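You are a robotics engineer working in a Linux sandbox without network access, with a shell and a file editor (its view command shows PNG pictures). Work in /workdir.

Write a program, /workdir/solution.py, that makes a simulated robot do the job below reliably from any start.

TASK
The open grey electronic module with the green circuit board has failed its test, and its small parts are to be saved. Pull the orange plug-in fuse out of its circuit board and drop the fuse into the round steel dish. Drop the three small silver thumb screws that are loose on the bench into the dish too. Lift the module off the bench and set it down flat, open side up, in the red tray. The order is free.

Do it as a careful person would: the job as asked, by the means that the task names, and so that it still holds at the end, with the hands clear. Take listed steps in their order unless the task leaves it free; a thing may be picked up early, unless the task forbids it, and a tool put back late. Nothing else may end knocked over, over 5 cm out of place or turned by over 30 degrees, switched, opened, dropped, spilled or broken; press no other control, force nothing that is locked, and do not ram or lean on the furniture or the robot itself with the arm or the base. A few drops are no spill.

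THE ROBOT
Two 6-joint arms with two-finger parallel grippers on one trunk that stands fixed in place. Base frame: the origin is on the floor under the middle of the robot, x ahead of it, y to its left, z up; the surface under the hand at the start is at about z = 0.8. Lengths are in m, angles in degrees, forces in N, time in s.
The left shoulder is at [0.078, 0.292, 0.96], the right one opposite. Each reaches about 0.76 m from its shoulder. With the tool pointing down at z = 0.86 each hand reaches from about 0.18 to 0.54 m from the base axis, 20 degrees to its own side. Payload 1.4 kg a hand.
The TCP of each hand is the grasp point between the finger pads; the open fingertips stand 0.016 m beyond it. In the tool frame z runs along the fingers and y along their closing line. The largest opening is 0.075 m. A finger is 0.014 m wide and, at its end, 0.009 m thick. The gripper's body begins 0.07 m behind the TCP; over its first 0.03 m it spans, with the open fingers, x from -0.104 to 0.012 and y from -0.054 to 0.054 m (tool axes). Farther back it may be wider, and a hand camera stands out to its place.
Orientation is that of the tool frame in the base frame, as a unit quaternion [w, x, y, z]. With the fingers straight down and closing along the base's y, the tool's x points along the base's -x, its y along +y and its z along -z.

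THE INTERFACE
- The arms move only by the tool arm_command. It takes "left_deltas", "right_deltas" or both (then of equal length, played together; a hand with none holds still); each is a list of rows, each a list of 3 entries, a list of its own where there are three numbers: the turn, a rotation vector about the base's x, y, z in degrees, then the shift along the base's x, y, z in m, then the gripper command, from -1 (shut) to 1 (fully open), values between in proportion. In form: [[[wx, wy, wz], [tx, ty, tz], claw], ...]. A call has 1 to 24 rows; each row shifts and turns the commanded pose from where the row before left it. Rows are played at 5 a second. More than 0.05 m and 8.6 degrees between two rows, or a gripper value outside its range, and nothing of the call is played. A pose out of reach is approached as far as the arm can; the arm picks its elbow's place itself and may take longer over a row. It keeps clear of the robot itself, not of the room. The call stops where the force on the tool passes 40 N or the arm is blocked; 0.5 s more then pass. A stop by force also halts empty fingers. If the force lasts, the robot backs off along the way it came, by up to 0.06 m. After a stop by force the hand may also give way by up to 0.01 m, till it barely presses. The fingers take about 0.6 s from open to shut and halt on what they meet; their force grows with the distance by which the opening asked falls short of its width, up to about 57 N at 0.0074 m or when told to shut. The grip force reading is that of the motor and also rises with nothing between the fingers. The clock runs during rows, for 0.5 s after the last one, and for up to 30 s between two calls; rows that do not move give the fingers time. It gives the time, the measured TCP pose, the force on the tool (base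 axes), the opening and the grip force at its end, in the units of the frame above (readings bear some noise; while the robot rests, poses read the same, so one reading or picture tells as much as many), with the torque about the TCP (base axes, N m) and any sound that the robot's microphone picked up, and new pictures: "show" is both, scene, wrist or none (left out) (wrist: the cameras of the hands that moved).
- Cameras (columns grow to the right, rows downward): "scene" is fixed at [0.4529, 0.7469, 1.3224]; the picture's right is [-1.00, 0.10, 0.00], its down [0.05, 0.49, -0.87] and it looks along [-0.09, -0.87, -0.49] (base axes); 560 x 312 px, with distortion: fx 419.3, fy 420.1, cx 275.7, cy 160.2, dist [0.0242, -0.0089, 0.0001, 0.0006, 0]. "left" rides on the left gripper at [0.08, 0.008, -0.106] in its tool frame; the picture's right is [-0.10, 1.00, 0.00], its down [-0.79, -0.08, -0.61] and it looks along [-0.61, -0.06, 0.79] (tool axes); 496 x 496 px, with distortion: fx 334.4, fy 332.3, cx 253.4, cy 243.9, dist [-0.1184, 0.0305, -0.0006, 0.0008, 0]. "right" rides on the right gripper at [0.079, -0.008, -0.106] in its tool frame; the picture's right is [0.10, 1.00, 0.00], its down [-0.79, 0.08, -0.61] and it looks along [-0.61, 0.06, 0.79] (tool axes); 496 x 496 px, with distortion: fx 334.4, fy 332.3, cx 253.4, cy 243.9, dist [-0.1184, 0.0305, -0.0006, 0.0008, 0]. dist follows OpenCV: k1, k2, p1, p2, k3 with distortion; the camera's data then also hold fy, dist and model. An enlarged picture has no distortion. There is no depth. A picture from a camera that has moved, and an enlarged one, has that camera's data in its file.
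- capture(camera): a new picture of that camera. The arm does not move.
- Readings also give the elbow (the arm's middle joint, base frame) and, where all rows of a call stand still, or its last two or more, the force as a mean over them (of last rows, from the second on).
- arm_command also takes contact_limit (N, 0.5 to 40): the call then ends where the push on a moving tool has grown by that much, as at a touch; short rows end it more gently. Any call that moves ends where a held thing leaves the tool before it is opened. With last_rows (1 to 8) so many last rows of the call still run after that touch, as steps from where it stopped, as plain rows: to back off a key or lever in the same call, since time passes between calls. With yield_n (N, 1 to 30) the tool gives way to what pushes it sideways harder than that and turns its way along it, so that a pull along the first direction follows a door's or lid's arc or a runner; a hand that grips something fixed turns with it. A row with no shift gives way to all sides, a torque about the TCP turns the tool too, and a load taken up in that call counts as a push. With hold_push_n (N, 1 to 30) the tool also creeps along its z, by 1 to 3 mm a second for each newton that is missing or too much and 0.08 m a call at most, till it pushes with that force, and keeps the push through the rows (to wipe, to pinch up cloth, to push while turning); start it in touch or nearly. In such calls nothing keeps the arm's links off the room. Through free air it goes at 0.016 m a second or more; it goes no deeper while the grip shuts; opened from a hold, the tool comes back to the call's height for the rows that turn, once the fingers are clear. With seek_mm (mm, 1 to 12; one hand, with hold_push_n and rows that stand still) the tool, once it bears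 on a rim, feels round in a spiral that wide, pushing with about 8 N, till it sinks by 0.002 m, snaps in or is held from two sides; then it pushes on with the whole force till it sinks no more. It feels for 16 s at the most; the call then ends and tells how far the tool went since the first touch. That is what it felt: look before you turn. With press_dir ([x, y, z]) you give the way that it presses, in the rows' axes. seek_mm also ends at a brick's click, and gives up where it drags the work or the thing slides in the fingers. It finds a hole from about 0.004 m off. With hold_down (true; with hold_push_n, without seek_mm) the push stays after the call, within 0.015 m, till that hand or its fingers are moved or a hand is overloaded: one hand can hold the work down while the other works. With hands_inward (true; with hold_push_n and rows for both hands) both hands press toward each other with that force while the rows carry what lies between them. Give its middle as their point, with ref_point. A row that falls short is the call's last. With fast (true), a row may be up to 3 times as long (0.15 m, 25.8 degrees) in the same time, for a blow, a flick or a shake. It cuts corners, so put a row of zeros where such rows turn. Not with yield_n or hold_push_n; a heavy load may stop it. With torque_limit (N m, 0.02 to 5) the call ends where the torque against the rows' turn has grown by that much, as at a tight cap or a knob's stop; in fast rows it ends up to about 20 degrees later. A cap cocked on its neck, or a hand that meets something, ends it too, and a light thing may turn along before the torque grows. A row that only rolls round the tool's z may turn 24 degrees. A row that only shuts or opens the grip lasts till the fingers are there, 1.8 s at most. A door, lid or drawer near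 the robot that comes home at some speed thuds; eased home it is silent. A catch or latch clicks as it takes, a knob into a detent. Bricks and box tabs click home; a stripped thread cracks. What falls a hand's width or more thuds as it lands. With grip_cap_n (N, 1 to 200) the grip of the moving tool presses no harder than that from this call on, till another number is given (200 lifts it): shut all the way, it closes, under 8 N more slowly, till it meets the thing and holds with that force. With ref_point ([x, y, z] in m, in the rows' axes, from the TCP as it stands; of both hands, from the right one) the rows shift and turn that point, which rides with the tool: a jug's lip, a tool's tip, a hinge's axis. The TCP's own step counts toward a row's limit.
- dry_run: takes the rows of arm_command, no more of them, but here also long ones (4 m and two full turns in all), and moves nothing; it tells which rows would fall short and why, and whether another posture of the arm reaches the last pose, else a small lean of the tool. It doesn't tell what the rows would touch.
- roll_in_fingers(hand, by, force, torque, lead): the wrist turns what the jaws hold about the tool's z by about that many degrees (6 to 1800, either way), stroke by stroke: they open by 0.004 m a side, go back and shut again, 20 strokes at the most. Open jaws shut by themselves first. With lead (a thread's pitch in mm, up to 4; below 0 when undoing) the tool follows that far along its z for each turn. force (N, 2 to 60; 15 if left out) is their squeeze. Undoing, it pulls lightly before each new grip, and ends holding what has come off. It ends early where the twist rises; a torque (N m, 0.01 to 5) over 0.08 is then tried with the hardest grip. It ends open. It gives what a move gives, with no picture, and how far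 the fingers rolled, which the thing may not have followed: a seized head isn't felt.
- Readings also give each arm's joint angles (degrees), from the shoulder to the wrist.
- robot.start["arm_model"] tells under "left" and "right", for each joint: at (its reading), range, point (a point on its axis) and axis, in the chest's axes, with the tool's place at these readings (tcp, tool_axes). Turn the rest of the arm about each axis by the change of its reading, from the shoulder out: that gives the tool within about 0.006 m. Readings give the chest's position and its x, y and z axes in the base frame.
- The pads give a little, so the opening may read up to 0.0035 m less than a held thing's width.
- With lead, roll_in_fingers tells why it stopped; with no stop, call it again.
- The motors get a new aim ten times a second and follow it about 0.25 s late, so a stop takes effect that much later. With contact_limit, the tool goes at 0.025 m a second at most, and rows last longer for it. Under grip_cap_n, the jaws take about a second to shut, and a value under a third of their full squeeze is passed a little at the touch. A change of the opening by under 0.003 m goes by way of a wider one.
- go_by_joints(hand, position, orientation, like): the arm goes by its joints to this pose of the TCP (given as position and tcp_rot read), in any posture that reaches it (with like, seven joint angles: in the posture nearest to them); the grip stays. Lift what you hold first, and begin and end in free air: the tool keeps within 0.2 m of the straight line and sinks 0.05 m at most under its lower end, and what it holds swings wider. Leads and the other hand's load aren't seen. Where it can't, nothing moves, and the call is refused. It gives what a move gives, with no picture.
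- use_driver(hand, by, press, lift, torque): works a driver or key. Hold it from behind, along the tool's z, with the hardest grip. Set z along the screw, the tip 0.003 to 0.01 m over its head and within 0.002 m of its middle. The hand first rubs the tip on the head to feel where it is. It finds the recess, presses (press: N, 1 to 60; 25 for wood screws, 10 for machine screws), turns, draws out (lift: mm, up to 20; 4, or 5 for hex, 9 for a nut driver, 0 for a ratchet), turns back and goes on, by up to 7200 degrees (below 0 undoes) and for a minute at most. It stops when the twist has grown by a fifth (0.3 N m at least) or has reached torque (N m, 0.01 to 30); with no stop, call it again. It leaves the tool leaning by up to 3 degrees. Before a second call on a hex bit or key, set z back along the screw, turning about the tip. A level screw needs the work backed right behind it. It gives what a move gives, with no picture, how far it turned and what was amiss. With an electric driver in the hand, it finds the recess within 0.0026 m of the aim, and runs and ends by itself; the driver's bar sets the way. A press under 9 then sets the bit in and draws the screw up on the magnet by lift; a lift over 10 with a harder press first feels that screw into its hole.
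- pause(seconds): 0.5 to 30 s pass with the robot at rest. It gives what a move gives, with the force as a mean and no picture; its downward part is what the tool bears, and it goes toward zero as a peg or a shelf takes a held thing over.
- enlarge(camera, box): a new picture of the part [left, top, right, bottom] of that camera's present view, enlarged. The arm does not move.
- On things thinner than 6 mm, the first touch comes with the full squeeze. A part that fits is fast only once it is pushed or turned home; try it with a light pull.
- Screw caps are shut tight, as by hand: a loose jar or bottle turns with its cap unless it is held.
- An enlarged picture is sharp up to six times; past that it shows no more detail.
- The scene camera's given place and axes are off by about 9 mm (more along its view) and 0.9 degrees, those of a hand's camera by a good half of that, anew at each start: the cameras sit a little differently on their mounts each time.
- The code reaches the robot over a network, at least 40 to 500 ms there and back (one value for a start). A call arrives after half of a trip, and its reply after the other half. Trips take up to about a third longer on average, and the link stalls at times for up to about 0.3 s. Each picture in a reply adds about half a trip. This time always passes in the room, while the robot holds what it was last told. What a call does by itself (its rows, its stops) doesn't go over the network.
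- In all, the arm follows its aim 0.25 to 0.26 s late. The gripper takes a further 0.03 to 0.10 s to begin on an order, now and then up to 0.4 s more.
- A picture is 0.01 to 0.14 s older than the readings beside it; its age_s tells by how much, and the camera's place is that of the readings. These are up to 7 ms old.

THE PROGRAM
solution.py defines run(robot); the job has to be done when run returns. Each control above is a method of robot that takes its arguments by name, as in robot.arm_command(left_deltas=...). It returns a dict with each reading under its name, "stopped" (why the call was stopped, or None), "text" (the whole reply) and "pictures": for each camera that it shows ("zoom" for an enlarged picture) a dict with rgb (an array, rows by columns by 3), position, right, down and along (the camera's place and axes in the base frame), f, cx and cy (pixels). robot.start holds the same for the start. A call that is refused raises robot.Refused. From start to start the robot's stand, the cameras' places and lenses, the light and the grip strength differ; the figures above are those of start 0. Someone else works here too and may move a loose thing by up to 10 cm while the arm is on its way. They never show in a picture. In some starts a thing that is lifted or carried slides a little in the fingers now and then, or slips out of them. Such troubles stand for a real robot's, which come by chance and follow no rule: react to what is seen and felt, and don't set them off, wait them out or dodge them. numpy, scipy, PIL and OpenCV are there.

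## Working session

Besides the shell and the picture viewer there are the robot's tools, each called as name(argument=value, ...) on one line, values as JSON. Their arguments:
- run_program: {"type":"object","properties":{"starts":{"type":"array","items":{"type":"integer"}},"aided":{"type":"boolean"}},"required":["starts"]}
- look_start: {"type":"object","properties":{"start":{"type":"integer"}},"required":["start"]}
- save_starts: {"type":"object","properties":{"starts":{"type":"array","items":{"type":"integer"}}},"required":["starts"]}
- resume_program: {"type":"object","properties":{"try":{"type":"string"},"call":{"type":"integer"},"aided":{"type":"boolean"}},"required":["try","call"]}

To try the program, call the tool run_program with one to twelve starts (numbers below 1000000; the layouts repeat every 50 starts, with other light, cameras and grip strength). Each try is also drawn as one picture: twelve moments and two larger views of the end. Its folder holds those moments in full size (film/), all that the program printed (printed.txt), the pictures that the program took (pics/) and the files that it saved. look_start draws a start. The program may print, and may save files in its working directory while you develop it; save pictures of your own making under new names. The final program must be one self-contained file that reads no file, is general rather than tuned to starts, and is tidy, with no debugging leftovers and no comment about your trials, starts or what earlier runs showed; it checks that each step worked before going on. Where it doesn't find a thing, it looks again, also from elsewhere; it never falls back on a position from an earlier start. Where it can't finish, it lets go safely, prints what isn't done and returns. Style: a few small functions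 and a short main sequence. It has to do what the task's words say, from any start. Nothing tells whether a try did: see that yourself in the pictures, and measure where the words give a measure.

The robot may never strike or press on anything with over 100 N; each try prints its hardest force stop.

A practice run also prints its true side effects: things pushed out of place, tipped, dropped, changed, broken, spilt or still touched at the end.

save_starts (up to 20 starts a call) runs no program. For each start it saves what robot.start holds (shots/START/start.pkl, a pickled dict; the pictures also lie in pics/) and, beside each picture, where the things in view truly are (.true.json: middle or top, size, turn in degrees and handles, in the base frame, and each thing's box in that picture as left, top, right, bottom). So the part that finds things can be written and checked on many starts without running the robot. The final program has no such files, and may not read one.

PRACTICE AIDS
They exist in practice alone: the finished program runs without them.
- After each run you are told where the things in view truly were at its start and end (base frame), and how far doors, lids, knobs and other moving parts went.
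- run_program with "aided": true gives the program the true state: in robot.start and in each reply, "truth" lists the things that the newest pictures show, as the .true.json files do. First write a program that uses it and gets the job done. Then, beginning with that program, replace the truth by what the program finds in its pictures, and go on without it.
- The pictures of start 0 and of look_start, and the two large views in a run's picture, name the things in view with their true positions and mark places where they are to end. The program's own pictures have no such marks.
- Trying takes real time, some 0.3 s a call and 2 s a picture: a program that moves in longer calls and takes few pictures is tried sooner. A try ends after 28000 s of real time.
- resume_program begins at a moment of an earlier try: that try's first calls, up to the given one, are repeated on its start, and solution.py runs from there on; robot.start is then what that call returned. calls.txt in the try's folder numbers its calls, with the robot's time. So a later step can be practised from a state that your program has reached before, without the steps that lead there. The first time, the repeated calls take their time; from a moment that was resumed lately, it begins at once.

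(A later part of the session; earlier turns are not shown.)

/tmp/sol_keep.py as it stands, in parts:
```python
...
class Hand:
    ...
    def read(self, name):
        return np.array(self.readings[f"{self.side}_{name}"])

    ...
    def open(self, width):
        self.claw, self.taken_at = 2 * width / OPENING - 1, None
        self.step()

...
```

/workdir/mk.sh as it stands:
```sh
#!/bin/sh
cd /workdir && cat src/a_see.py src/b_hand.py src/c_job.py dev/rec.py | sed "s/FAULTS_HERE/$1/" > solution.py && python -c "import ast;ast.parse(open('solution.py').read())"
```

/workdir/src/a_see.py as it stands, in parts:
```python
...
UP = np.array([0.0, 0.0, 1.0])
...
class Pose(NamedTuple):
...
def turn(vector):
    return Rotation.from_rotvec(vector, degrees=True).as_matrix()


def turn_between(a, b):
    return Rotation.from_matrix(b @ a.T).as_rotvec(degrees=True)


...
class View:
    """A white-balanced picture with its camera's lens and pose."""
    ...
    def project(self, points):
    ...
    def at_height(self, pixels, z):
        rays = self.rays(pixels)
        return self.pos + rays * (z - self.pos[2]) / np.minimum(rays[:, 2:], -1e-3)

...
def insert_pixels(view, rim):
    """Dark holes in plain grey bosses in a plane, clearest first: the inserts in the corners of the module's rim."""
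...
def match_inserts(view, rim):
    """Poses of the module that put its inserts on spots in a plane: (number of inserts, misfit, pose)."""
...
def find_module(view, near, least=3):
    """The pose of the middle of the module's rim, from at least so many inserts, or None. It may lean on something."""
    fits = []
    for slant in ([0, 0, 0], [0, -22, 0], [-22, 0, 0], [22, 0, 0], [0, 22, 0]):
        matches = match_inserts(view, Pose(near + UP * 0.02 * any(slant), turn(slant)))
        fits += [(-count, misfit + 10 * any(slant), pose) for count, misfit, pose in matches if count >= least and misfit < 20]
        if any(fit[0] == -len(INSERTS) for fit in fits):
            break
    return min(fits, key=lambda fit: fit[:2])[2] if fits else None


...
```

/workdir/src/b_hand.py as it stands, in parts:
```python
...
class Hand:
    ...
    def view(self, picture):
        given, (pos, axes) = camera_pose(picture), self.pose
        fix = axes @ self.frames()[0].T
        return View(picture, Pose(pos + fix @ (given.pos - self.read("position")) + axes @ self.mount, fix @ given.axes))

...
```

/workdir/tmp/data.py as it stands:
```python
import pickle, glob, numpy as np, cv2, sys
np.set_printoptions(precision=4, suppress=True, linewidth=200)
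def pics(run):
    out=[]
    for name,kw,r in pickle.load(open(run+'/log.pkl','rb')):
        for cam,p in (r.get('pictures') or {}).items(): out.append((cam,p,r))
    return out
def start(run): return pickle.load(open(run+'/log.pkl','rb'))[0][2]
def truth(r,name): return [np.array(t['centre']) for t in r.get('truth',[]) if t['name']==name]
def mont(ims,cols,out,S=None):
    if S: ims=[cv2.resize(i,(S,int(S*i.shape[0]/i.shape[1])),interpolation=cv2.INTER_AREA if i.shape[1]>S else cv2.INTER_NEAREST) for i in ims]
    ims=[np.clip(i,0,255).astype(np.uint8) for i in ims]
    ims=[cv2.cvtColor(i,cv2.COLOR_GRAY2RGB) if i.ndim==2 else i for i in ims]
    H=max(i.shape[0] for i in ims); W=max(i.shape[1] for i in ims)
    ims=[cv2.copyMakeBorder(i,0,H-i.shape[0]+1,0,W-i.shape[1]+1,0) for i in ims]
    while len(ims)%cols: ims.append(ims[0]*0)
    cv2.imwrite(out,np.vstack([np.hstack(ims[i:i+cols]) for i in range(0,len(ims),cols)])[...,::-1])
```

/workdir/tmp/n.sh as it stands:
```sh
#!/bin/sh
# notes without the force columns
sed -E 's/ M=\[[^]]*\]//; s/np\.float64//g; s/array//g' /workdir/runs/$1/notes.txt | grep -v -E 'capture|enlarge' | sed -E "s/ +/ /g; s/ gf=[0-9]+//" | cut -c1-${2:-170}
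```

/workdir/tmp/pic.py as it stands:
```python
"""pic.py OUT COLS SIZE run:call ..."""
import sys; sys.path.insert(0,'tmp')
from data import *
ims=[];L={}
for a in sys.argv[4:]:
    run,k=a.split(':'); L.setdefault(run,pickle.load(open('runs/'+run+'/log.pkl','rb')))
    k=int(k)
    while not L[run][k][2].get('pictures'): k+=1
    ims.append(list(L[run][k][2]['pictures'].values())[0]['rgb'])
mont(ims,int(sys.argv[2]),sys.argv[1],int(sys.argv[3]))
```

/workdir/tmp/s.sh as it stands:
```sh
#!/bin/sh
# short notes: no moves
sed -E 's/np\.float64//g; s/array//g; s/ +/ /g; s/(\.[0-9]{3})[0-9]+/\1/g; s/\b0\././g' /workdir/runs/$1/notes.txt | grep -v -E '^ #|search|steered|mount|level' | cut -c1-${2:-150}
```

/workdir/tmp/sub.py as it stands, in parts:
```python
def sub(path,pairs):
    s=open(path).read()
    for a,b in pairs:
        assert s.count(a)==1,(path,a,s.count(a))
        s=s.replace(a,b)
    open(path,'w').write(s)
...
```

run_program(starts=[32,33,35,36,37,38], aided=true)

```text
start 32: the program ran to its end; ended at 493 s after 301 calls; force stops 0; side effects: none; picture: runs/021_start32/film.png
truly, at the start (base frame, m): electronic module middle [0.488, 0.17, 0.83], turned -90.0 degrees; plug-in fuse middle [0.496, 0.13, 0.828], turned -90.0 degrees; steel parts dish middle [0.48, -0.04, 0.821], turned -90.0 degrees; lid thumb screw middle [0.43, -0.17, 0.813], turned -90.0 degrees; lid thumb screw middle [0.51, -0.18, 0.813], turned -90.0 degrees; lid thumb screw middle [0.59, -0.16, 0.813], turned -90.0 degrees; reject tray middle [0.73, 0.07, 0.82], turned -90.0 degrees; left bench drawer middle [0.47, -0.15, 0.675], slid to 0.0 (shut 0.0, open 0.36)
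truly, at the end (base frame, m): electronic module middle [0.618, 0.121, 0.87], turned -90.0 degrees; plug-in fuse middle [0.478, -0.042, 0.819], turned -131.0 degrees; steel parts dish middle [0.48, -0.04, 0.821], turned -90.0 degrees; lid thumb screw middle [0.437, -0.045, 0.82], turned -172.0 degrees; lid thumb screw middle [0.451, -0.078, 0.82], turned -49.0 degrees; lid thumb screw middle [0.51, -0.013, 0.82], turned 8.0 degrees; reject tray middle [0.73, 0.07, 0.82], turned -90.0 degrees; left bench drawer middle [0.47, -0.15, 0.675], slid to 0.0 (shut 0.0, open 0.36)
truly, parts that move: left bench drawer slides from 0 (shut) to 360 (open) mm: 0 at the start, 0 to 0 on the way, 0 at the end; contact pins slides from 0 (shut) to 2 (open) mm: -0 at the start, -0 to -0 on the way, -0 at the end; bench scale tare button slides from 0 (shut) to 2 (open) mm: -0 at the start, -0 to -0 on the way, -0 at the end
save_fuse: the left arm lost the fuse (injected)
save_fuse: the fuse is not in its holder
save_fuse: the module comes up with the fuse
save_fuse: the fuse is not in its holder
stow_module: the left arm lost the module (injected)
stow_module: the module's rim is not to be seen
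stow_module: the module's rim is not to be seen
stow_module: the module's rim is not to be seen
stow_module: the module's rim is not to be seen
stow_module: the module's rim is not to be seen
not done: stow_module
save_loose_parts: the right arm lost the screw (injected)

start 33: the program ran to its end; ended at 665 s after 431 calls; force stops 0; side effects: none; picture: runs/021_start33/film.png
truly, at the start (base frame, m): electronic module middle [0.388, 0.17, 0.83], turned -90.0 degrees; plug-in fuse middle [0.396, 0.13, 0.828], turned -90.0 degrees; steel parts dish middle [0.38, -0.04, 0.821], turned -90.0 degrees; lid thumb screw middle [0.33, -0.17, 0.813], turned -90.0 degrees; lid thumb screw middle [0.41, -0.18, 0.813], turned -90.0 degrees; lid thumb screw middle [0.49, -0.16, 0.813], turned -90.0 degrees; reject tray middle [0.63, 0.07, 0.82], turned -90.0 degrees; ink pad middle [0.81, -0.215, 0.808], turned -90.0 degrees
truly, at the end (base frame, m): electronic module middle [0.623, 0.075, 0.834], turned -89.0 degrees; plug-in fuse middle [0.598, 0.004, 0.819], turned 3.0 degrees; steel parts dish middle [0.378, -0.049, 0.821], turned -90.0 degrees; lid thumb screw middle [0.363, -0.024, 0.82], turned -177.0 degrees; lid thumb screw middle [0.366, -0.058, 0.827], turned -20.0 degrees; lid thumb screw middle [0.378, -0.041, 0.82], turned -74.0 degrees; reject tray middle [0.631, 0.07, 0.82], turned -90.0 degrees; red nest clamp middle [0.61, -0.579, 1.022], turned to 95.0 degrees (shut -2.0, open 95.0)
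truly, parts that move: left bench drawer slides from 0 (shut) to 360 (open) mm: 0 at the start, 0 to 0 on the way, 0 at the end; red nest clamp turns from -2 (shut) to 95 (open) degrees: 95 at the start, 95 to 95 on the way, 95 at the end; contact pins slides from 0 (shut) to 2 (open) mm: -0 at the start, -0 to -0 on the way, -0 at the end; bench scale tare button slides from 0 (shut) to 2 (open) mm: -0 at the start, -0 to -0 on the way, -0 at the end
save_fuse: the left arm lost the fuse (injected)
save_fuse: the fuse is not in its holder
save_fuse: the fingers did not shut on the fuse
save_fuse: the fingers did not shut on the fuse
save_fuse: the fingers did not shut on the fuse
save_fuse: the left hand did not get to its place
save_fuse: the left hand did not get to its place
save_fuse: the left hand did not get to its place
save_fuse: the fingers did not shut on the fuse
not done: save_fuse
stow_module: the left arm lost the module (injected)
save_loose_parts: the right arm lost the screw (injected)
save_loose_parts: the fuse is neither in the dish nor on the bench
save_loose_parts: the fuse is neither in the dish nor on the bench
save_loose_parts: the fuse is neither in the dish nor on the bench
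save_loose_parts: the fuse is neither in the dish nor on the bench
not done: save_loose_parts

start 35: the program ran to its end; ended at 411 s after 257 calls; force stops 0; side effects: none; picture: runs/021_start35/film.png
truly, at the start (base frame, m): electronic module middle [0.438, 0.22, 0.83], turned -90.0 degrees; plug-in fuse middle [0.446, 0.18, 0.828], turned -90.0 degrees; steel parts dish middle [0.43, 0.01, 0.821], turned -90.0 degrees; lid thumb screw middle [0.38, -0.12, 0.813], turned -90.0 degrees; lid thumb screw middle [0.46, -0.13, 0.813], turned -90.0 degrees; lid thumb screw middle [0.54, -0.11, 0.813], turned -90.0 degrees; reject tray middle [0.68, 0.12, 0.82], turned -90.0 degrees; left bench drawer middle [0.42, -0.1, 0.675], slid to 0.0 (shut 0.0, open 0.36); red nest clamp middle [0.66, -0.529, 1.022], turned to 95.0 degrees (shut -2.0, open 95.0)
truly, at the end (base frame, m): electronic module middle [0.68, 0.124, 0.834], turned -90.0 degrees; plug-in fuse middle [0.403, 0.027, 0.828], turned -130.0 degrees; steel parts dish middle [0.43, 0.01, 0.821], turned -90.0 degrees; lid thumb screw middle [0.411, 0.014, 0.827], turned -71.0 degrees; lid thumb screw middle [0.43, -0.005, 0.827], turned 38.0 degrees; lid thumb screw middle [0.431, 0.009, 0.82], turned -56.0 degrees; reject tray middle [0.68, 0.12, 0.82], turned -90.0 degrees; red nest clamp middle [0.66, -0.529, 1.022], turned to 95.0 degrees (shut -2.0, open 95.0); left bench drawer middle [0.42, -0.1, 0.675], slid to 0.0 (shut 0.0, open 0.36)
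truly, parts that move: left bench drawer slides from 0 (shut) to 360 (open) mm: 0 at the start, 0 to 0 on the way, 0 at the end; red nest clamp turns from -2 (shut) to 95 (open) degrees: 95 at the start, 95 to 95 on the way, 95 at the end
save_fuse: the left arm lost the fuse (injected)
save_fuse: the fuse is not in its holder
stow_module: the left arm lost the module (injected)
save_loose_parts: the right arm lost the screw (injected)

start 36: the program ran to its end; ended at 696 s after 473 calls; force stops 0; side effects: none; picture: runs/021_start36/film.png
truly, at the start (base frame, m): electronic module middle [0.488, 0.17, 0.83], turned -90.0 degrees; plug-in fuse middle [0.496, 0.13, 0.828], turned -90.0 degrees; steel parts dish middle [0.48, -0.04, 0.821], turned -90.0 degrees; lid thumb screw middle [0.43, -0.17, 0.813], turned -90.0 degrees; lid thumb screw middle [0.51, -0.18, 0.813], turned -90.0 degrees; lid thumb screw middle [0.59, -0.16, 0.813], turned -90.0 degrees; reject tray middle [0.73, 0.07, 0.82], turned -90.0 degrees; left bench drawer middle [0.47, -0.15, 0.675], slid to 0.0 (shut 0.0, open 0.36)
truly, at the end (base frame, m): electronic module middle [0.719, 0.076, 0.834], turned -89.0 degrees; plug-in fuse middle [0.747, 0.011, 0.819], turned -125.0 degrees; steel parts dish middle [0.48, -0.04, 0.821], turned -90.0 degrees; lid thumb screw middle [0.444, -0.045, 0.82], turned 120.0 degrees; lid thumb screw middle [0.473, -0.047, 0.82], turned -53.0 degrees; lid thumb screw middle [0.476, -0.033, 0.82], turned -75.0 degrees; reject tray middle [0.73, 0.07, 0.82], turned -90.0 degrees; left bench drawer middle [0.47, -0.15, 0.675], slid to 0.0 (shut 0.0, open 0.36)
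truly, parts that move: left bench drawer slides from 0 (shut) to 360 (open) mm: 0 at the start, 0 to 0 on the way, 0 at the end; contact pins slides from 0 (shut) to 2 (open) mm: -0 at the start, -0 to -0 on the way, -0 at the end; bench scale tare button slides from 0 (shut) to 2 (open) mm: -0 at the start, -0 to -0 on the way, -0 at the end; red nest clamp turns from -2 (shut) to 95 (open) degrees: 95 at the start, 95 to 95 on the way, 95 at the end
save_fuse: the left arm lost the fuse (injected)
save_fuse: the fuse is not in its holder
save_fuse: the module comes up with the fuse
save_fuse: the fuse is not in its holder
save_fuse: the fingers did not shut on the fuse
save_fuse: the fingers did not shut on the fuse
save_fuse: the fingers did not shut on the fuse
save_fuse: the module comes up with the fuse
save_fuse: the fuse is not in its holder
not done: save_fuse
stow_module: the left arm lost the module (injected)
save_loose_parts: the right arm lost the screw (injected)
save_loose_parts: the fuse is neither in the dish nor on the bench
save_loose_parts: the fuse is neither in the dish nor on the bench
save_loose_parts: the fuse is neither in the dish nor on the bench
save_loose_parts: the fuse is neither in the dish nor on the bench
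not done: save_loose_parts

start 37: the program ran to its end; ended at 725 s after 483 calls; force stops 0; side effects: none; picture: runs/021_start37/film.png
truly, at the start (base frame, m): electronic module middle [0.388, 0.17, 0.83], turned -90.0 degrees; plug-in fuse middle [0.396, 0.13, 0.828], turned -90.0 degrees; steel parts dish middle [0.38, -0.04, 0.821], turned -90.0 degrees; lid thumb screw middle [0.33, -0.17, 0.813], turned -90.0 degrees; lid thumb screw middle [0.41, -0.18, 0.813], turned -90.0 degrees; lid thumb screw middle [0.49, -0.16, 0.813], turned -90.0 degrees; reject tray middle [0.63, 0.07, 0.82], turned -90.0 degrees; ink pad middle [0.81, -0.215, 0.808], turned -90.0 degrees
truly, at the end (base frame, m): electronic module middle [0.617, 0.076, 0.834], turned -89.0 degrees; plug-in fuse middle [0.585, 0.141, 0.819], turned -89.0 degrees; steel parts dish middle [0.38, -0.04, 0.821], turned -90.0 degrees; lid thumb screw middle [0.393, 0.004, 0.82], turned -21.0 degrees; lid thumb screw middle [0.385, -0.032, 0.82], turned -46.0 degrees; lid thumb screw middle [0.408, -0.045, 0.82], turned 131.0 degrees; reject tray middle [0.631, 0.07, 0.82], turned -90.0 degrees; red nest clamp middle [0.61, -0.579, 1.022], turned to 95.0 degrees (shut -2.0, open 95.0)
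truly, parts that move: left bench drawer slides from 0 (shut) to 360 (open) mm: 0 at the start, 0 to 0 on the way, 0 at the end; red nest clamp turns from -2 (shut) to 95 (open) degrees: 95 at the start, 95 to 95 on the way, 95 at the end; bench scale tare button slides from 0 (shut) to 2 (open) mm: -0 at the start, -0 to -0 on the way, -0 at the end; contact pins slides from 0 (shut) to 2 (open) mm: -0 at the start, -0 to -0 on the way, -0 at the end
save_fuse: the left arm lost the fuse (injected)
save_fuse: the fuse is not in its holder
save_fuse: the module comes up with the fuse
save_fuse: the fuse is not in its holder
save_fuse: the module comes up with the fuse
save_fuse: the fuse is not in its holder
save_fuse: the module comes up with the fuse
save_fuse: the fuse is not in its holder
save_fuse: the module comes up with the fuse
letting go: the left arm stopped in row 3 (left hand): the held thing left the tool; the commanded pose is now the measured one
not done: save_fuse
stow_module: the left arm lost the module (injected)
letting go: the left hand did not get to its place
save_loose_parts: the right arm lost the screw (injected)
save_loose_parts: the fuse is neither in the dish nor on the bench
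save_loose_parts: the fuse is neither in the dish nor on the bench
save_loose_parts: the fuse is neither in the dish nor on the bench
save_loose_parts: the fuse is neither in the dish nor on the bench
not done: save_loose_parts

start 38: the program ran to its end; ended at 619 s after 437 calls; force stops 1, the hardest at 40 N; side effects: none; picture: runs/021_start38/film.png
truly, at the start (base frame, m): electronic module middle [0.438, 0.17, 0.83], turned -90.0 degrees; plug-in fuse middle [0.446, 0.13, 0.828], turned -90.0 degrees; steel parts dish middle [0.43, -0.04, 0.821], turned -90.0 degrees; lid thumb screw middle [0.38, -0.17, 0.813], turned -90.0 degrees; lid thumb screw middle [0.46, -0.18, 0.813], turned -90.0 degrees; lid thumb screw middle [0.54, -0.16, 0.813], turned -90.0 degrees; reject tray middle [0.68, 0.07, 0.82], turned -90.0 degrees; left bench drawer middle [0.42, -0.15, 0.675], slid to 0.0 (shut 0.0, open 0.36)
truly, at the end (base frame, m): electronic module middle [0.67, 0.075, 0.834], turned -89.0 degrees; plug-in fuse middle [0.628, 0.037, 0.82], turned -7.0 degrees; steel parts dish middle [0.43, -0.04, 0.821], turned -90.0 degrees; lid thumb screw middle [0.385, -0.055, 0.82], turned -62.0 degrees; lid thumb screw middle [0.433, -0.038, 0.82], turned -57.0 degrees; lid thumb screw middle [0.43, -0.003, 0.827], turned 119.0 degrees; reject tray middle [0.681, 0.07, 0.82], turned -90.0 degrees; left bench drawer middle [0.42, -0.15, 0.675], slid to 0.0 (shut 0.0, open 0.36); red nest clamp middle [0.66, -0.579, 1.022], turned to 95.0 degrees (shut -2.0, open 95.0)
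truly, parts that move: left bench drawer slides from 0 (shut) to 360 (open) mm: 0 at the start, 0 to 0 on the way, 0 at the end; red nest clamp turns from -2 (shut) to 95 (open) degrees: 95 at the start, 95 to 95 on the way, 95 at the end; contact pins slides from 0 (shut) to 2 (open) mm: -0 at the start, -0 to -0 on the way, -0 at the end; bench scale tare button slides from 0 (shut) to 2 (open) mm: -0 at the start, -0 to -0 on the way, -0 at the end
save_fuse: the left arm lost the fuse (injected)
save_fuse: the fuse is not in its holder
save_fuse: the fingers did not shut on the fuse
save_fuse: the left hand did not get to its place
save_fuse: the left hand did not get to its place
save_fuse: the left hand did not get to its place
save_fuse: the left hand did not get to its place
save_fuse: the fingers did not shut on the fuse
save_fuse: the left arm stopped in row 3 (left hand): the force on the tool passed its limit at 40 N (the read
not done: save_fuse
stow_module: the left arm lost the module (injected)
stow_module: the left arm stopped in row 8 (left hand): the held thing left the tool; the commanded pose is no
save_loose_parts: the right arm lost the screw (injected)
save_loose_parts: the fuse is neither in the dish nor on the bench
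save_loose_parts: the fuse is neither in the dish nor on the bench
save_loose_parts: the fuse is neither in the dish nor on the bench
save_loose_parts: the fuse is neither in the dish nor on the bench
not done: save_loose_parts
```

```bash
cd /workdir && for r in 021_start38 018_start32 013_start0; do echo "-- $r"; sh tmp/n.sh $r 210 | grep -B5 -A1 'held thing left' | head -8; done; for s in 36 37 38; do echo "-- $s"; sh tmp/s.sh 021_start$s 150 | sed -n '/not in its holder/,/== stow/p' | grep -v -E 'watch|hold |module right' | cut -c1-115 | head -22; done
```

```text
-- 021_start38
 #242 t=359 L d=[5.0, -6.0, -33.0] p=[438.7, 248.9, 881.8] rv=[-1.5, -46.0, 3.2] F=[-0.1, -0.3, -0.7] op=31.7 
 #243 t=361 L d=[-4.0, 0.0, -39.0] p=[435.5, 248.2, 848.5] rv=[-1.8, -46.8, 3.1] F=[0.3, 0.4, 2.3] op=31.7 
 #244 t=362 L d=[-1.0, 1.0, -6.0] p=[433.4, 248.9, 841.4] rv=[-1.5, -45.9, 3.1] F=[0.8, 0.4, 2.0] op=31.7 
 #245 t=363 L d=[0.0, 0.0, 0.0] p=[433.4, 249.7, 841.1] rv=[-1.4, -45.9, 3.2] F=[-1.4, 1.0, 0.9] op=3.9 
 #246 t=365 L d=[19.0, -7.0, 20.0] p=[433.7, 248.1, 841.8] rv=[-1.8, -46.0, 3.4] F=[-2.0, 1.7, -2.5] op=3.9 
 #247 t=367 L d=[0.0, 0.0, 70.0] p=[450.4, 244.7, 922.9] rv=[-3.0, -50.6, 4.0] F=[-0.1, 0.4, -0.1] op=0.0 {'stopped in row 8 (left hand)': 'the held thing left the tool; the commanded pose is now the measured o
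SETBACK the left arm stopped in row 8 (left hand): the held thing left the tool; the commanded pose is now the measured one
 #248 t=369 L d=[0.0, 0.0, 0.0] p=[450.3, 244.3, 922.9] rv=[-3.0, -50.6, 4.0] F=[0.4, 0.1, 0.0] op=32.0 
-- 018_start32
 #174 t=280 L d=[-7.0, 1.0, -31.0] p=[505.1, 220.8, 862.8] rv=[1.3, -57.4, 5.9] F=[-0.2, -0.3, 2.8] op=31.8 
 #175 t=281 L d=[-0.0, -0.0, -7.0] p=[502.5, 221.6, 851.9] rv=[1.8, -56.0, 5.6] F=[-3.1, 1.4, 0.8] op=31.8 
 #176 t=283 L d=[2.0, -1.0, 3.0] p=[505.5, 221.2, 855.0] rv=[1.7, -56.1, 5.7] F=[-2.9, 1.5, -0.3] op=31.8 
 #177 t=284 L d=[0.0, 0.0, 0.0] p=[505.6, 221.1, 855.1] rv=[1.6, -56.1, 6.2] F=[-1.3, 0.9, -0.2] op=3.8 
 #178 t=286 L d=[19.0, -8.0, 29.0] p=[506.6, 219.8, 856.8] rv=[1.3, -56.6, 6.2] F=[-1.3, 1.4, -2.2] op=3.8 
 #179 t=289 L d=[0.0, -0.0, 67.0] p=[524.4, 216.7, 940.0] rv=[0.0, -61.6, 7.3] F=[-0.4, -0.3, 0.2] op=0.1 {'stopped in row 8 (left hand)': 'the held thing left the tool; the commanded pose is now the measured o
SETBACK the left arm stopped in row 8 (left hand): the held thing left the tool; the commanded pose is now the measured one
 #180 t=290 L d=[0.0, 0.0, 0.0] p=[524.4, 216.6, 940.0] rv=[0.0, -61.6, 7.3] F=[-0.1, -0.6, -0.2] op=32.0 
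-- 013_start0
 #80 t=113 L d=[-0.0, -4.0, -79.0] p=[396.2, 307.8, 840.4] rv=[-0.3, -31.9, -2.9] F=[0.2, 2.1, 2.0] op=31.6 
 #81 t=114 L d=[-2.0, -2.0, -1.0] p=[393.7, 305.4, 838.0] rv=[-0.6, -31.7, -2.6] F=[0.0, 1.5, 1.4] op=31.6 
 #82 t=115 L d=[0.0, 0.0, 0.0] p=[393.8, 304.3, 837.8] rv=[-0.9, -31.7, -2.6] F=[-0.6, 1.5, 1.4] op=3.9 
 #83 t=117 L d=[14.0, -5.0, 12.0] p=[394.1, 303.5, 838.3] rv=[-1.2, -31.9, -2.6] F=[1.5, 2.2, -2.6] op=3.9 
 borne [([0.39, 0.217, 0.83], -92.0, 0)]
 #84 t=119 L d=[-0.0, 1.0, 69.0] p=[403.2, 303.0, 911.6] rv=[-1.5, -34.0, -2.1] F=[0.7, 0.4, -0.9] op=0.0 {'stopped in row 8 (left hand)': 'the held thing left the tool; the commanded pose is now the measured o
SETBACK the left arm was stopped: stopped in row 8 (left hand): the held thing left the tool; the commanded pose is now the measured one
 #85 t=121 L d=[-14.0, 5.0, -12.0] p=[392.0, 307.4, 903.4] rv=[-0.2, -31.6, -2.2] F=[0.0, 1.2, 1.3] op=0.0 
-- 36
SETBACK the fuse is not in its holder
 module left [.508 .163 .860] [ .171 -.119 -2.372] [([.488, .17, .83], -90.0, 0)]
 loose fuse [.527 .113 .818 ] [.527 .119 .818 ] [([.515, .122, .82], -90.0, 49)]
 loose fuse [.527 .119 .818 ] [.530 .118 .818 ] [([.515, .122, .82], -90.0, 49)]
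 off [ 2.630 -2.075 20.218] -12.859
SETBACK the module comes up with the fuse
 track 3 .4 [.501 .171 .861] [ . -.4 2.8]
 track 3 107.0 [.484 .159 .876] [ .3 8.3 -.1]
 track 2 .0 [.501 .171 .861] [ . -.4 2.7]
 module left [.505 .162 .860] [ .295 .138 -1.767 ] [([.486, .168, .83], -89.0, 0)]
 track 2 .1 [.504 .165 .860] [ .3 .2 -1.5]
 track 2 .1 [.505 .167 .860] [ .3 .2 -1.2]
SETBACK the fuse is not in its holder
 module left [.505 .162 .860] [ .377 -.236 -1.638] [([.486, .168, .83], -89.0, 0)]
 loose fuse [.525 .115 .818 ] [.526 .123 .818 ] [([.514, .123, .82], -89.0, 49)]
 loose fuse [.526 .123 .818 ] [.527 .118 .818 ] [([.514, .123, .82], -89.0, 49)]
 off [ 8.956 -4.283 37.950] -20.694
SETBACK the fingers did not shut on the fuse
 module left [.508 .159 .860] [ .141 -.118 -1.870] [([.489, .166, .83], -89.0, 0)]
 loose fuse [.528 .112 .818 ] [.529 .122 .818 ] [([.516, .121, .82], -89.0, 49)]
 loose fuse [.529 .122 .818 ] [.530 .115 .818 ] [([.516, .121, .819], -89.0, 49)]
 off [ 7.22 -3.611 38.445] -24.803
-- 37
SETBACK the fuse is not in its holder
 module left [.406 .165 .860] [ .135 .344 -1.734] [([.388, .17, .83], -90.0, 0)]
 loose fuse [.436 .245 .818 ] [.432 .249 .818 ] [([.431, .25, .816], 175.0, 90)]
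 loose fuse [.432 .249 .818 ] None [([.431, .25, .816], 175.0, 90)]
 off [-.626 -.168 23.273] -7.756
SETBACK the module comes up with the fuse
 track 3 .4 [.398 .173 .862] [-.7 -.4 -2.6]
 track 2 .0 [.399 .173 .862] [-.7 -.4 -2.6]
 module left [.402 .165 .860] [ .050 .519 -6.169] [([.384, .17, .83], -95.0, 0)]
 track 2 .1 [.401 .165 .861] [ .1 .5 -6.3]
 track 2 .0 [.401 .164 .861] [ .2 .4 -6.2]
SETBACK the fuse is not in its holder
 module left [.402 .165 .860] [ .168 .359 -6.195] [([.384, .17, .83], -95.0, 0)]
 loose fuse [.438 .243 .818 ] [.434 .246 .818 ] [([.433, .247, .816], 175.0, 90)]
 loose fuse [.434 .246 .818 ] None [([.433, .247, .816], 175.0, 90)]
 off [-.157 .555 22.232] -22.186
SETBACK the module comes up with the fuse
 track 3 1.6 [.383 .183 .866] [ -.3 1.6 -20.3]
 track 2 .2 [.385 .183 .867] [ -.2 1.5 -20.5]
 module left [.389 .175 .859] [ .540 .342 -22.133] [([.371, .184, .83], -111.0, 0)]
 track 2 .1 [.388 .174 .860] [ .6 .3 -22.3]
 track 2 .0 [.388 .174 .861] [ .6 .2 -22.2]
-- 38
SETBACK the fuse is not in its holder
 module left [.456 .170 .859] [-.079 .402 2.166] [([.438, .169, .83], -90.0, 0)]
 loose fuse [.436 .112 .818 ] [.434 .116 .818 ] [([.425, .113, .824], -109.0, 180)]
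 loose fuse [.434 .116 .818 ] [.433 .111 .818 ] [([.425, .113, .824], -109.0, 180)]
 off [-1.676 1.824 34.879] 15.854
SETBACK the fingers did not shut on the fuse
 module left [.457 .164 .859] [.133 .361 2.892] [([.438, .163, .83], -90.0, 0)]
 loose fuse [.436 .093 .818 ] [.434 .103 .818 ] [([.425, .094, .824], -166.0, 180)]
SETBACK the left hand did not get to its place
 module left [.457 .164 .859] [.158 .089 2.900] [([.438, .163, .83], -90.0, 0)]
 loose fuse [.435 .093 .818 ] [.434 .103 .818 ] [([.425, .094, .824], -166.0, 180)]
SETBACK the left hand did not get to its place
 module left [.457 .164 .859] [.114 .551 2.877 ] [([.438, .163, .83], -90.0, 0)]
 loose fuse [.435 .094 .818 ] [.434 .103 .818 ] [([.425, .094, .824], -166.0, 180)]
SETBACK the left hand did not get to its place
 module left [.456 .164 .860] [.081 .404 2.791] [([.437, .163, .83], -90.0, 0)]
 loose fuse [.435 .093 .818 ] [.434 .103 .818 ] [([.424, .094, .824], -166.0, 180)]
SETBACK the left hand did not get to its place
 module left [.457 .164 .860] [.207 .279 2.755] [([.437, .163, .83], -90.0, 0)]
 loose fuse [.435 .093 .818 ] [.434 .103 .818 ] [([.424, .094, .824], -166.0, 180)]
 loose fuse [.434 .103 .818 ] None [([.424, .094, .824], -166.0, 180)]
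 off [-.570 -.306 25.543] 75.702
```

```bash
cd /workdir && sh tmp/n.sh 021_start32 150 | sed -n '/FAULT module/,/== save_loose/p' | grep search | head -5; k=$(sed -n '/FAULT module/,$p' runs/021_start32/notes.txt | grep enlarge | head -1 | sed -E 's/ *#([0-9]+).*/\1/'); echo $k; python tmp/pic.py tmp/a.png 2 420 021_start32:$((k-1)) 021_start32:$k; cat > tmp/t1.py <<E
import sys,time; sys.path.insert(0,'tmp')
from data import *
note=lambda *a: print(*a)
exec(open('src/a_see.py').read())
log=pickle.load(open('runs/021_start32/log.pkl','rb'))
k=$k
p=log[k][2]['pictures']['zoom']; v=View(p); near=np.array([0.64,0.12,0.86])
print([t for t in log[k][2]['truth'] if 'module' in t['name']])
for slant in ([0, 0, 0], [0, -22, 0], [-22, 0, 0], [22, 0, 0], [0, 22, 0]):
    rim=Pose(near+UP*0.02*any(slant),turn(slant))
    print(slant,insert_pixels(v,rim).round().tolist(), [(c,round(m,1),q.pos) for c,m,q in match_inserts(v,rim)][:2])
E
python tmp/t1.py
```

```text
 search left module [0.4961 0.1685 0.86 ] [0.7063 0.1423 0.825 ]
 search left module [0.7063 0.1423 0.86 ] [0.6805 0.1327 0.825 ]
 search left module [0.6805 0.1327 0.86 ] [0.6823 0.129 0.825 ]
 search left module [0.6823 0.129 0.86 ] [0.6833 0.1286 0.825 ]
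 search left module [0.6833 0.1286 0.86 ] [0.6829 0.1284 0.825 ]
193
[{'name': 'electronic module', 'centre': [0.618, 0.121, 0.87], 'size': [0.18, 0.154, 0.06], 'yaw': -90.0, 'tilt': 0, 'foot_top_z': [0.84, 0.9]}]
[0, 0, 0] [] []
[0, -22, 0] [[372.0, 312.0], [105.0, 336.0]] []
[-22, 0, 0] [[25.0, 188.0], [105.0, 337.0]] []
[22, 0, 0] [[407.0, 146.0], [98.0, 178.0]] [(2, np.float64(0.5), array([0.6209, 0.1154, 0.8734])), (2, np.float64(1.8), array([0.6546, 0.1373, 0.9007]))]
[0, 22, 0] [] []
```

View /workdir/tmp/a.png

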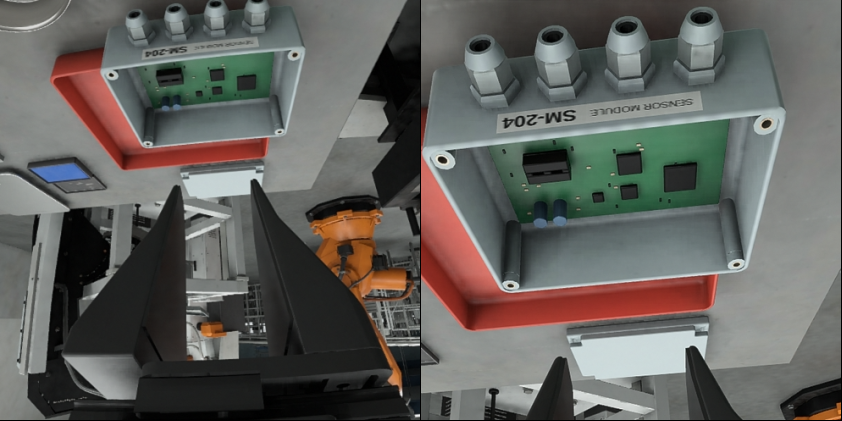

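```bash
cd /workdir && cat > tmp/e5.py <<'E'
import sys; sys.path.insert(0,'tmp')
from sub import *
A,B,C='src/a_see.py','src/b_hand.py','src/c_job.py'
sub(A,[
('''    for slant in ([0, 0, 0], [0, -22, 0], [-22, 0, 0], [22, 0, 0], [0, 22, 0]):
        matches = match_inserts(view, Pose(near + UP * 0.02 * any(slant), turn(slant)))
        fits += [(-count, misfit + 10 * any(slant), pose) for''','''    for rise, roll, tip in ((0, 0, 0), (0.04, 0, 0), (0.02, 0, -22), (0.02, 0, 22), (0.02, -22, 0), (0.02, 22, 0)):
        rim = Pose(view.at_height([view.project(near)], near[2] + rise)[0], turn([roll, tip, 0]))
        matches = match_inserts(view, rim)
        fits += [(-count, misfit + 10 * (rise > 0), pose) for'''),
("It may lean on something.","It may rest on something."),
])
E
python tmp/e5.py; cat >> tmp/t1.py <<'E'
m=find_module(v,np.array([0.6805,0.1327,0.86])); print(m and (m.pos,turn_between(np.eye(3),m.axes)))
E
python tmp/t1.py | tail -1; ./mk.sh "module=(0.16,0.32,1), seed=5"
```

```text
(array([0.6337, 0.1148, 0.9227]), array([-1.6731, -3.1605,  0.1763]))
```

run_program(starts=[30,31,32,33,34,36,37,39], aided=true)

```text
start 30: the program ran to its end; ended at 324 s after 226 calls; force stops 0; side effects: none; picture: runs/022_start30/film.png
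truly, at the start (base frame, m): electronic module middle [0.438, 0.12, 0.83], turned -90.0 degrees; plug-in fuse middle [0.446, 0.08, 0.828], turned -90.0 degrees; steel parts dish middle [0.43, -0.09, 0.821], turned -90.0 degrees; lid thumb screw middle [0.38, -0.22, 0.813], turned -90.0 degrees; lid thumb screw middle [0.46, -0.23, 0.813], turned -90.0 degrees; lid thumb screw middle [0.54, -0.21, 0.813], turned -90.0 degrees; reject tray middle [0.68, 0.02, 0.82], turned -90.0 degrees; left bench drawer middle [0.42, -0.2, 0.675], slid to 0.0 (shut 0.0, open 0.36)
truly, at the end (base frame, m): electronic module middle [0.683, 0.023, 0.834], turned -89.0 degrees; plug-in fuse middle [0.431, -0.116, 0.825], turned -80.0 degrees; steel parts dish middle [0.43, -0.09, 0.821], turned -90.0 degrees; lid thumb screw middle [0.403, -0.109, 0.82], turned 105.0 degrees; lid thumb screw middle [0.439, -0.086, 0.82], turned -56.0 degrees; lid thumb screw middle [0.418, -0.098, 0.82], turned -125.0 degrees; reject tray middle [0.681, 0.02, 0.82], turned -90.0 degrees; left bench drawer middle [0.42, -0.2, 0.675], slid to 0.0 (shut 0.0, open 0.36)
truly, parts that move: left bench drawer slides from 0 (shut) to 360 (open) mm: 0 at the start, 0 to 0 on the way, 0 at the end; contact pins slides from 0 (shut) to 2 (open) mm: -0 at the start, -0 to -0 on the way, -0 at the end; bench scale tare button slides from 0 (shut) to 2 (open) mm: -0 at the start, -0 to -0 on the way, -0 at the end
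stow_module: the left arm lost the module (injected)

start 31: the program ran to its end; ended at 352 s after 230 calls; force stops 0; side effects: none; picture: runs/022_start31/film.png
truly, at the start (base frame, m): electronic module middle [0.438, 0.22, 0.83], turned -90.0 degrees; plug-in fuse middle [0.446, 0.18, 0.828], turned -90.0 degrees; steel parts dish middle [0.43, 0.01, 0.821], turned -90.0 degrees; lid thumb screw middle [0.38, -0.12, 0.813], turned -90.0 degrees; lid thumb screw middle [0.46, -0.13, 0.813], turned -90.0 degrees; lid thumb screw middle [0.54, -0.11, 0.813], turned -90.0 degrees; reject tray middle [0.68, 0.12, 0.82], turned -90.0 degrees; left bench drawer middle [0.42, -0.1, 0.675], slid to 0.0 (shut 0.0, open 0.36); red nest clamp middle [0.66, -0.529, 1.022], turned to 95.0 degrees (shut -2.0, open 95.0)
truly, at the end (base frame, m): electronic module middle [0.669, 0.125, 0.834], turned -89.0 degrees; plug-in fuse middle [0.423, 0.005, 0.819], turned -102.0 degrees; steel parts dish middle [0.43, 0.01, 0.821], turned -90.0 degrees; lid thumb screw middle [0.392, 0.021, 0.82], turned 109.0 degrees; lid thumb screw middle [0.45, 0.015, 0.82], turned -156.0 degrees; lid thumb screw middle [0.433, 0.038, 0.82], turned 101.0 degrees; reject tray middle [0.68, 0.12, 0.82], turned -90.0 degrees; red nest clamp middle [0.66, -0.529, 1.022], turned to 95.0 degrees (shut -2.0, open 95.0); left bench drawer middle [0.42, -0.1, 0.675], slid to 0.0 (shut 0.0, open 0.36)
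truly, parts that move: left bench drawer slides from 0 (shut) to 360 (open) mm: 0 at the start, 0 to 0 on the way, 0 at the end; red nest clamp turns from -2 (shut) to 95 (open) degrees: 95 at the start, 95 to 95 on the way, 95 at the end; contact pins slides from 0 (shut) to 2 (open) mm: -0 at the start, -0 to -0 on the way, -0 at the end; bench scale tare button slides from 0 (shut) to 2 (open) mm: -0 at the start, -0 to -0 on the way, -0 at the end
stow_module: the left arm lost the module (injected)

start 32: the program ran to its end; ended at 389 s after 241 calls; force stops 0; side effects: none; picture: runs/022_start32/film.png
truly, at the start (base frame, m): electronic module middle [0.488, 0.17, 0.83], turned -90.0 degrees; plug-in fuse middle [0.496, 0.13, 0.828], turned -90.0 degrees; steel parts dish middle [0.48, -0.04, 0.821], turned -90.0 degrees; lid thumb screw middle [0.43, -0.17, 0.813], turned -90.0 degrees; lid thumb screw middle [0.51, -0.18, 0.813], turned -90.0 degrees; lid thumb screw middle [0.59, -0.16, 0.813], turned -90.0 degrees; reject tray middle [0.73, 0.07, 0.82], turned -90.0 degrees; left bench drawer middle [0.47, -0.15, 0.675], slid to 0.0 (shut 0.0, open 0.36)
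truly, at the end (base frame, m): electronic module middle [0.723, 0.077, 0.834], turned -89.0 degrees; plug-in fuse middle [0.493, -0.036, 0.819], turned -138.0 degrees; steel parts dish middle [0.48, -0.04, 0.821], turned -90.0 degrees; lid thumb screw middle [0.442, -0.071, 0.82], turned -57.0 degrees; lid thumb screw middle [0.46, -0.073, 0.82], turned -13.0 degrees; lid thumb screw middle [0.516, -0.009, 0.82], turned -41.0 degrees; reject tray middle [0.73, 0.07, 0.82], turned -90.0 degrees; left bench drawer middle [0.47, -0.15, 0.675], slid to 0.0 (shut 0.0, open 0.36)
truly, parts that move: left bench drawer slides from 0 (shut) to 360 (open) mm: 0 at the start, 0 to 0 on the way, 0 at the end; contact pins slides from 0 (shut) to 2 (open) mm: -0 at the start, -0 to -0 on the way, -0 at the end; bench scale tare button slides from 0 (shut) to 2 (open) mm: -0 at the start, -0 to -0 on the way, -0 at the end
stow_module: the left arm stopped in row 1 (left hand): the held thing left the tool; the commanded pose is no
stow_module: the left arm lost the module (injected)

start 33: the program ran to its end; ended at 302 s after 202 calls; force stops 0; side effects: none; picture: runs/022_start33/film.png
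truly, at the start (base frame, m): electronic module middle [0.388, 0.17, 0.83], turned -90.0 degrees; plug-in fuse middle [0.396, 0.13, 0.828], turned -90.0 degrees; steel parts dish middle [0.38, -0.04, 0.821], turned -90.0 degrees; lid thumb screw middle [0.33, -0.17, 0.813], turned -90.0 degrees; lid thumb screw middle [0.41, -0.18, 0.813], turned -90.0 degrees; lid thumb screw middle [0.49, -0.16, 0.813], turned -90.0 degrees; reject tray middle [0.63, 0.07, 0.82], turned -90.0 degrees; ink pad middle [0.81, -0.215, 0.808], turned -90.0 degrees
truly, at the end (base frame, m): electronic module middle [0.626, 0.075, 0.834], turned -89.0 degrees; plug-in fuse middle [0.363, -0.032, 0.819], turned -156.0 degrees; steel parts dish middle [0.38, -0.04, 0.821], turned -90.0 degrees; lid thumb screw middle [0.398, -0.06, 0.82], turned -38.0 degrees; lid thumb screw middle [0.394, -0.051, 0.82], turned 114.0 degrees; lid thumb screw middle [0.374, -0.092, 0.82], turned -142.0 degrees; reject tray middle [0.63, 0.07, 0.82], turned -90.0 degrees; red nest clamp middle [0.61, -0.579, 1.022], turned to 95.0 degrees (shut -2.0, open 95.0)
truly, parts that move: left bench drawer slides from 0 (shut) to 360 (open) mm: 0 at the start, 0 to 0 on the way, 0 at the end; red nest clamp turns from -2 (shut) to 95 (open) degrees: 95 at the start, 95 to 95 on the way, 95 at the end; contact pins slides from 0 (shut) to 2 (open) mm: -0 at the start, -0 to -0 on the way, -0 at the end; bench scale tare button slides from 0 (shut) to 2 (open) mm: -0 at the start, -0 to -0 on the way, -0 at the end
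stow_module: the left arm lost the module (injected)

start 34: the program ran to its end; ended at 396 s after 233 calls; force stops 0; side effects: none; picture: runs/022_start34/film.png
truly, at the start (base frame, m): electronic module middle [0.438, 0.17, 0.83], turned -90.0 degrees; plug-in fuse middle [0.446, 0.13, 0.828], turned -90.0 degrees; steel parts dish middle [0.43, -0.04, 0.821], turned -90.0 degrees; lid thumb screw middle [0.38, -0.17, 0.813], turned -90.0 degrees; lid thumb screw middle [0.46, -0.18, 0.813], turned -90.0 degrees; lid thumb screw middle [0.54, -0.16, 0.813], turned -90.0 degrees; reject tray middle [0.68, 0.07, 0.82], turned -90.0 degrees; left bench drawer middle [0.42, -0.15, 0.675], slid to 0.0 (shut 0.0, open 0.36)
truly, at the end (base frame, m): electronic module middle [0.669, 0.074, 0.834], turned -90.0 degrees; plug-in fuse middle [0.435, -0.046, 0.819], turned -134.0 degrees; steel parts dish middle [0.43, -0.04, 0.821], turned -90.0 degrees; lid thumb screw middle [0.43, -0.039, 0.83], turned -52.0 degrees; lid thumb screw middle [0.425, -0.024, 0.827], turned 67.0 degrees; lid thumb screw middle [0.435, -0.043, 0.837], turned -74.0 degrees; reject tray middle [0.683, 0.069, 0.82], turned -91.0 degrees; left bench drawer middle [0.42, -0.15, 0.675], slid to 0.0 (shut 0.0, open 0.36)
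truly, parts that move: left bench drawer slides from 0 (shut) to 360 (open) mm: 0 at the start, 0 to 0 on the way, 0 at the end; contact pins slides from 0 (shut) to 2 (open) mm: -0 at the start, -0 to -0 on the way, -0 at the end; bench scale tare button slides from 0 (shut) to 2 (open) mm: -0 at the start, -0 to -0 on the way, -0 at the end
stow_module: the left arm stopped in row 1 (left hand): the held thing left the tool; the commanded pose is no
stow_module: the left arm lost the module (injected)
stow_module: the left arm stopped in row 8 (left hand): the held thing left the tool; the commanded pose is no

start 36: the program ran to its end; ended at 309 s after 218 calls; force stops 0; side effects: none; picture: runs/022_start36/film.png
truly, at the start (base frame, m): electronic module middle [0.488, 0.17, 0.83], turned -90.0 degrees; plug-in fuse middle [0.496, 0.13, 0.828], turned -90.0 degrees; steel parts dish middle [0.48, -0.04, 0.821], turned -90.0 degrees; lid thumb screw middle [0.43, -0.17, 0.813], turned -90.0 degrees; lid thumb screw middle [0.51, -0.18, 0.813], turned -90.0 degrees; lid thumb screw middle [0.59, -0.16, 0.813], turned -90.0 degrees; reject tray middle [0.73, 0.07, 0.82], turned -90.0 degrees; left bench drawer middle [0.47, -0.15, 0.675], slid to 0.0 (shut 0.0, open 0.36)
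truly, at the end (base frame, m): electronic module middle [0.717, 0.076, 0.834], turned -89.0 degrees; plug-in fuse middle [0.471, -0.041, 0.819], turned -130.0 degrees; steel parts dish middle [0.48, -0.04, 0.821], turned -90.0 degrees; lid thumb screw middle [0.495, -0.063, 0.827], turned 126.0 degrees; lid thumb screw middle [0.491, -0.05, 0.82], turned 139.0 degrees; lid thumb screw middle [0.522, -0.021, 0.82], turned -68.0 degrees; reject tray middle [0.729, 0.07, 0.82], turned -90.0 degrees; left bench drawer middle [0.47, -0.15, 0.675], slid to 0.0 (shut 0.0, open 0.36)
truly, parts that move: left bench drawer slides from 0 (shut) to 360 (open) mm: 0 at the start, 0 to 0 on the way, 0 at the end; contact pins slides from 0 (shut) to 2 (open) mm: -0 at the start, -0 to -0 on the way, -0 at the end; bench scale tare button slides from 0 (shut) to 2 (open) mm: -0 at the start, -0 to -0 on the way, -0 at the end; red nest clamp turns from -2 (shut) to 95 (open) degrees: 95 at the start, 95 to 95 on the way, 95 at the end
stow_module: the left arm lost the module (injected)

start 37: the program ran to its end; ended at 325 s after 227 calls; force stops 0; side effects: none; picture: runs/022_start37/film.png
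truly, at the start (base frame, m): electronic module middle [0.388, 0.17, 0.83], turned -90.0 degrees; plug-in fuse middle [0.396, 0.13, 0.828], turned -90.0 degrees; steel parts dish middle [0.38, -0.04, 0.821], turned -90.0 degrees; lid thumb screw middle [0.33, -0.17, 0.813], turned -90.0 degrees; lid thumb screw middle [0.41, -0.18, 0.813], turned -90.0 degrees; lid thumb screw middle [0.49, -0.16, 0.813], turned -90.0 degrees; reject tray middle [0.63, 0.07, 0.82], turned -90.0 degrees; ink pad middle [0.81, -0.215, 0.808], turned -90.0 degrees
truly, at the end (base frame, m): electronic module middle [0.616, 0.075, 0.834], turned -89.0 degrees; plug-in fuse middle [0.37, -0.04, 0.819], turned -139.0 degrees; steel parts dish middle [0.38, -0.04, 0.821], turned -90.0 degrees; lid thumb screw middle [0.379, -0.037, 0.83], turned -45.0 degrees; lid thumb screw middle [0.407, -0.078, 0.827], turned 92.0 degrees; lid thumb screw middle [0.401, -0.028, 0.82], turned -71.0 degrees; reject tray middle [0.63, 0.07, 0.82], turned -90.0 degrees; red nest clamp middle [0.61, -0.579, 1.022], turned to 95.0 degrees (shut -2.0, open 95.0)
truly, parts that move: left bench drawer slides from 0 (shut) to 360 (open) mm: 0 at the start, 0 to 0 on the way, 0 at the end; red nest clamp turns from -2 (shut) to 95 (open) degrees: 95 at the start, 95 to 95 on the way, 95 at the end; bench scale tare button slides from 0 (shut) to 2 (open) mm: -0 at the start, -0 to -0 on the way, -0 at the end
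stow_module: the left arm lost the module (injected)

start 39: the program ran to its end; ended at 329 s after 226 calls; force stops 0; side effects: none; picture: runs/022_start39/film.png
truly, at the start (base frame, m): electronic module middle [0.438, 0.22, 0.83], turned -90.0 degrees; plug-in fuse middle [0.446, 0.18, 0.828], turned -90.0 degrees; steel parts dish middle [0.43, 0.01, 0.821], turned -90.0 degrees; lid thumb screw middle [0.38, -0.12, 0.813], turned -90.0 degrees; lid thumb screw middle [0.46, -0.13, 0.813], turned -90.0 degrees; lid thumb screw middle [0.54, -0.11, 0.813], turned -90.0 degrees; reject tray middle [0.68, 0.12, 0.82], turned -90.0 degrees; left bench drawer middle [0.42, -0.1, 0.675], slid to 0.0 (shut 0.0, open 0.36); red nest clamp middle [0.66, -0.529, 1.022], turned to 95.0 degrees (shut -2.0, open 95.0)
truly, at the end (base frame, m): electronic module middle [0.677, 0.126, 0.834], turned -90.0 degrees; plug-in fuse middle [0.421, 0.007, 0.819], turned -143.0 degrees; steel parts dish middle [0.43, 0.01, 0.821], turned -90.0 degrees; lid thumb screw middle [0.45, 0.006, 0.82], turned -176.0 degrees; lid thumb screw middle [0.441, 0.002, 0.82], turned 173.0 degrees; lid thumb screw middle [0.457, 0.051, 0.82], turned -178.0 degrees; reject tray middle [0.681, 0.12, 0.82], turned -90.0 degrees; red nest clamp middle [0.66, -0.529, 1.022], turned to 95.0 degrees (shut -2.0, open 95.0); left bench drawer middle [0.42, -0.1, 0.675], slid to 0.0 (shut 0.0, open 0.36)
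truly, parts that move: left bench drawer slides from 0 (shut) to 360 (open) mm: 0 at the start, 0 to 0 on the way, 0 at the end; red nest clamp turns from -2 (shut) to 95 (open) degrees: 95 at the start, 95 to 95 on the way, 95 at the end; contact pins slides from 0 (shut) to 2 (open) mm: -0 at the start, -0 to -0 on the way, -0 at the end; bench scale tare button slides from 0 (shut) to 2 (open) mm: -0 at the start, -0 to -0 on the way, -0 at the end
stow_module: the left arm lost the module (injected)
```

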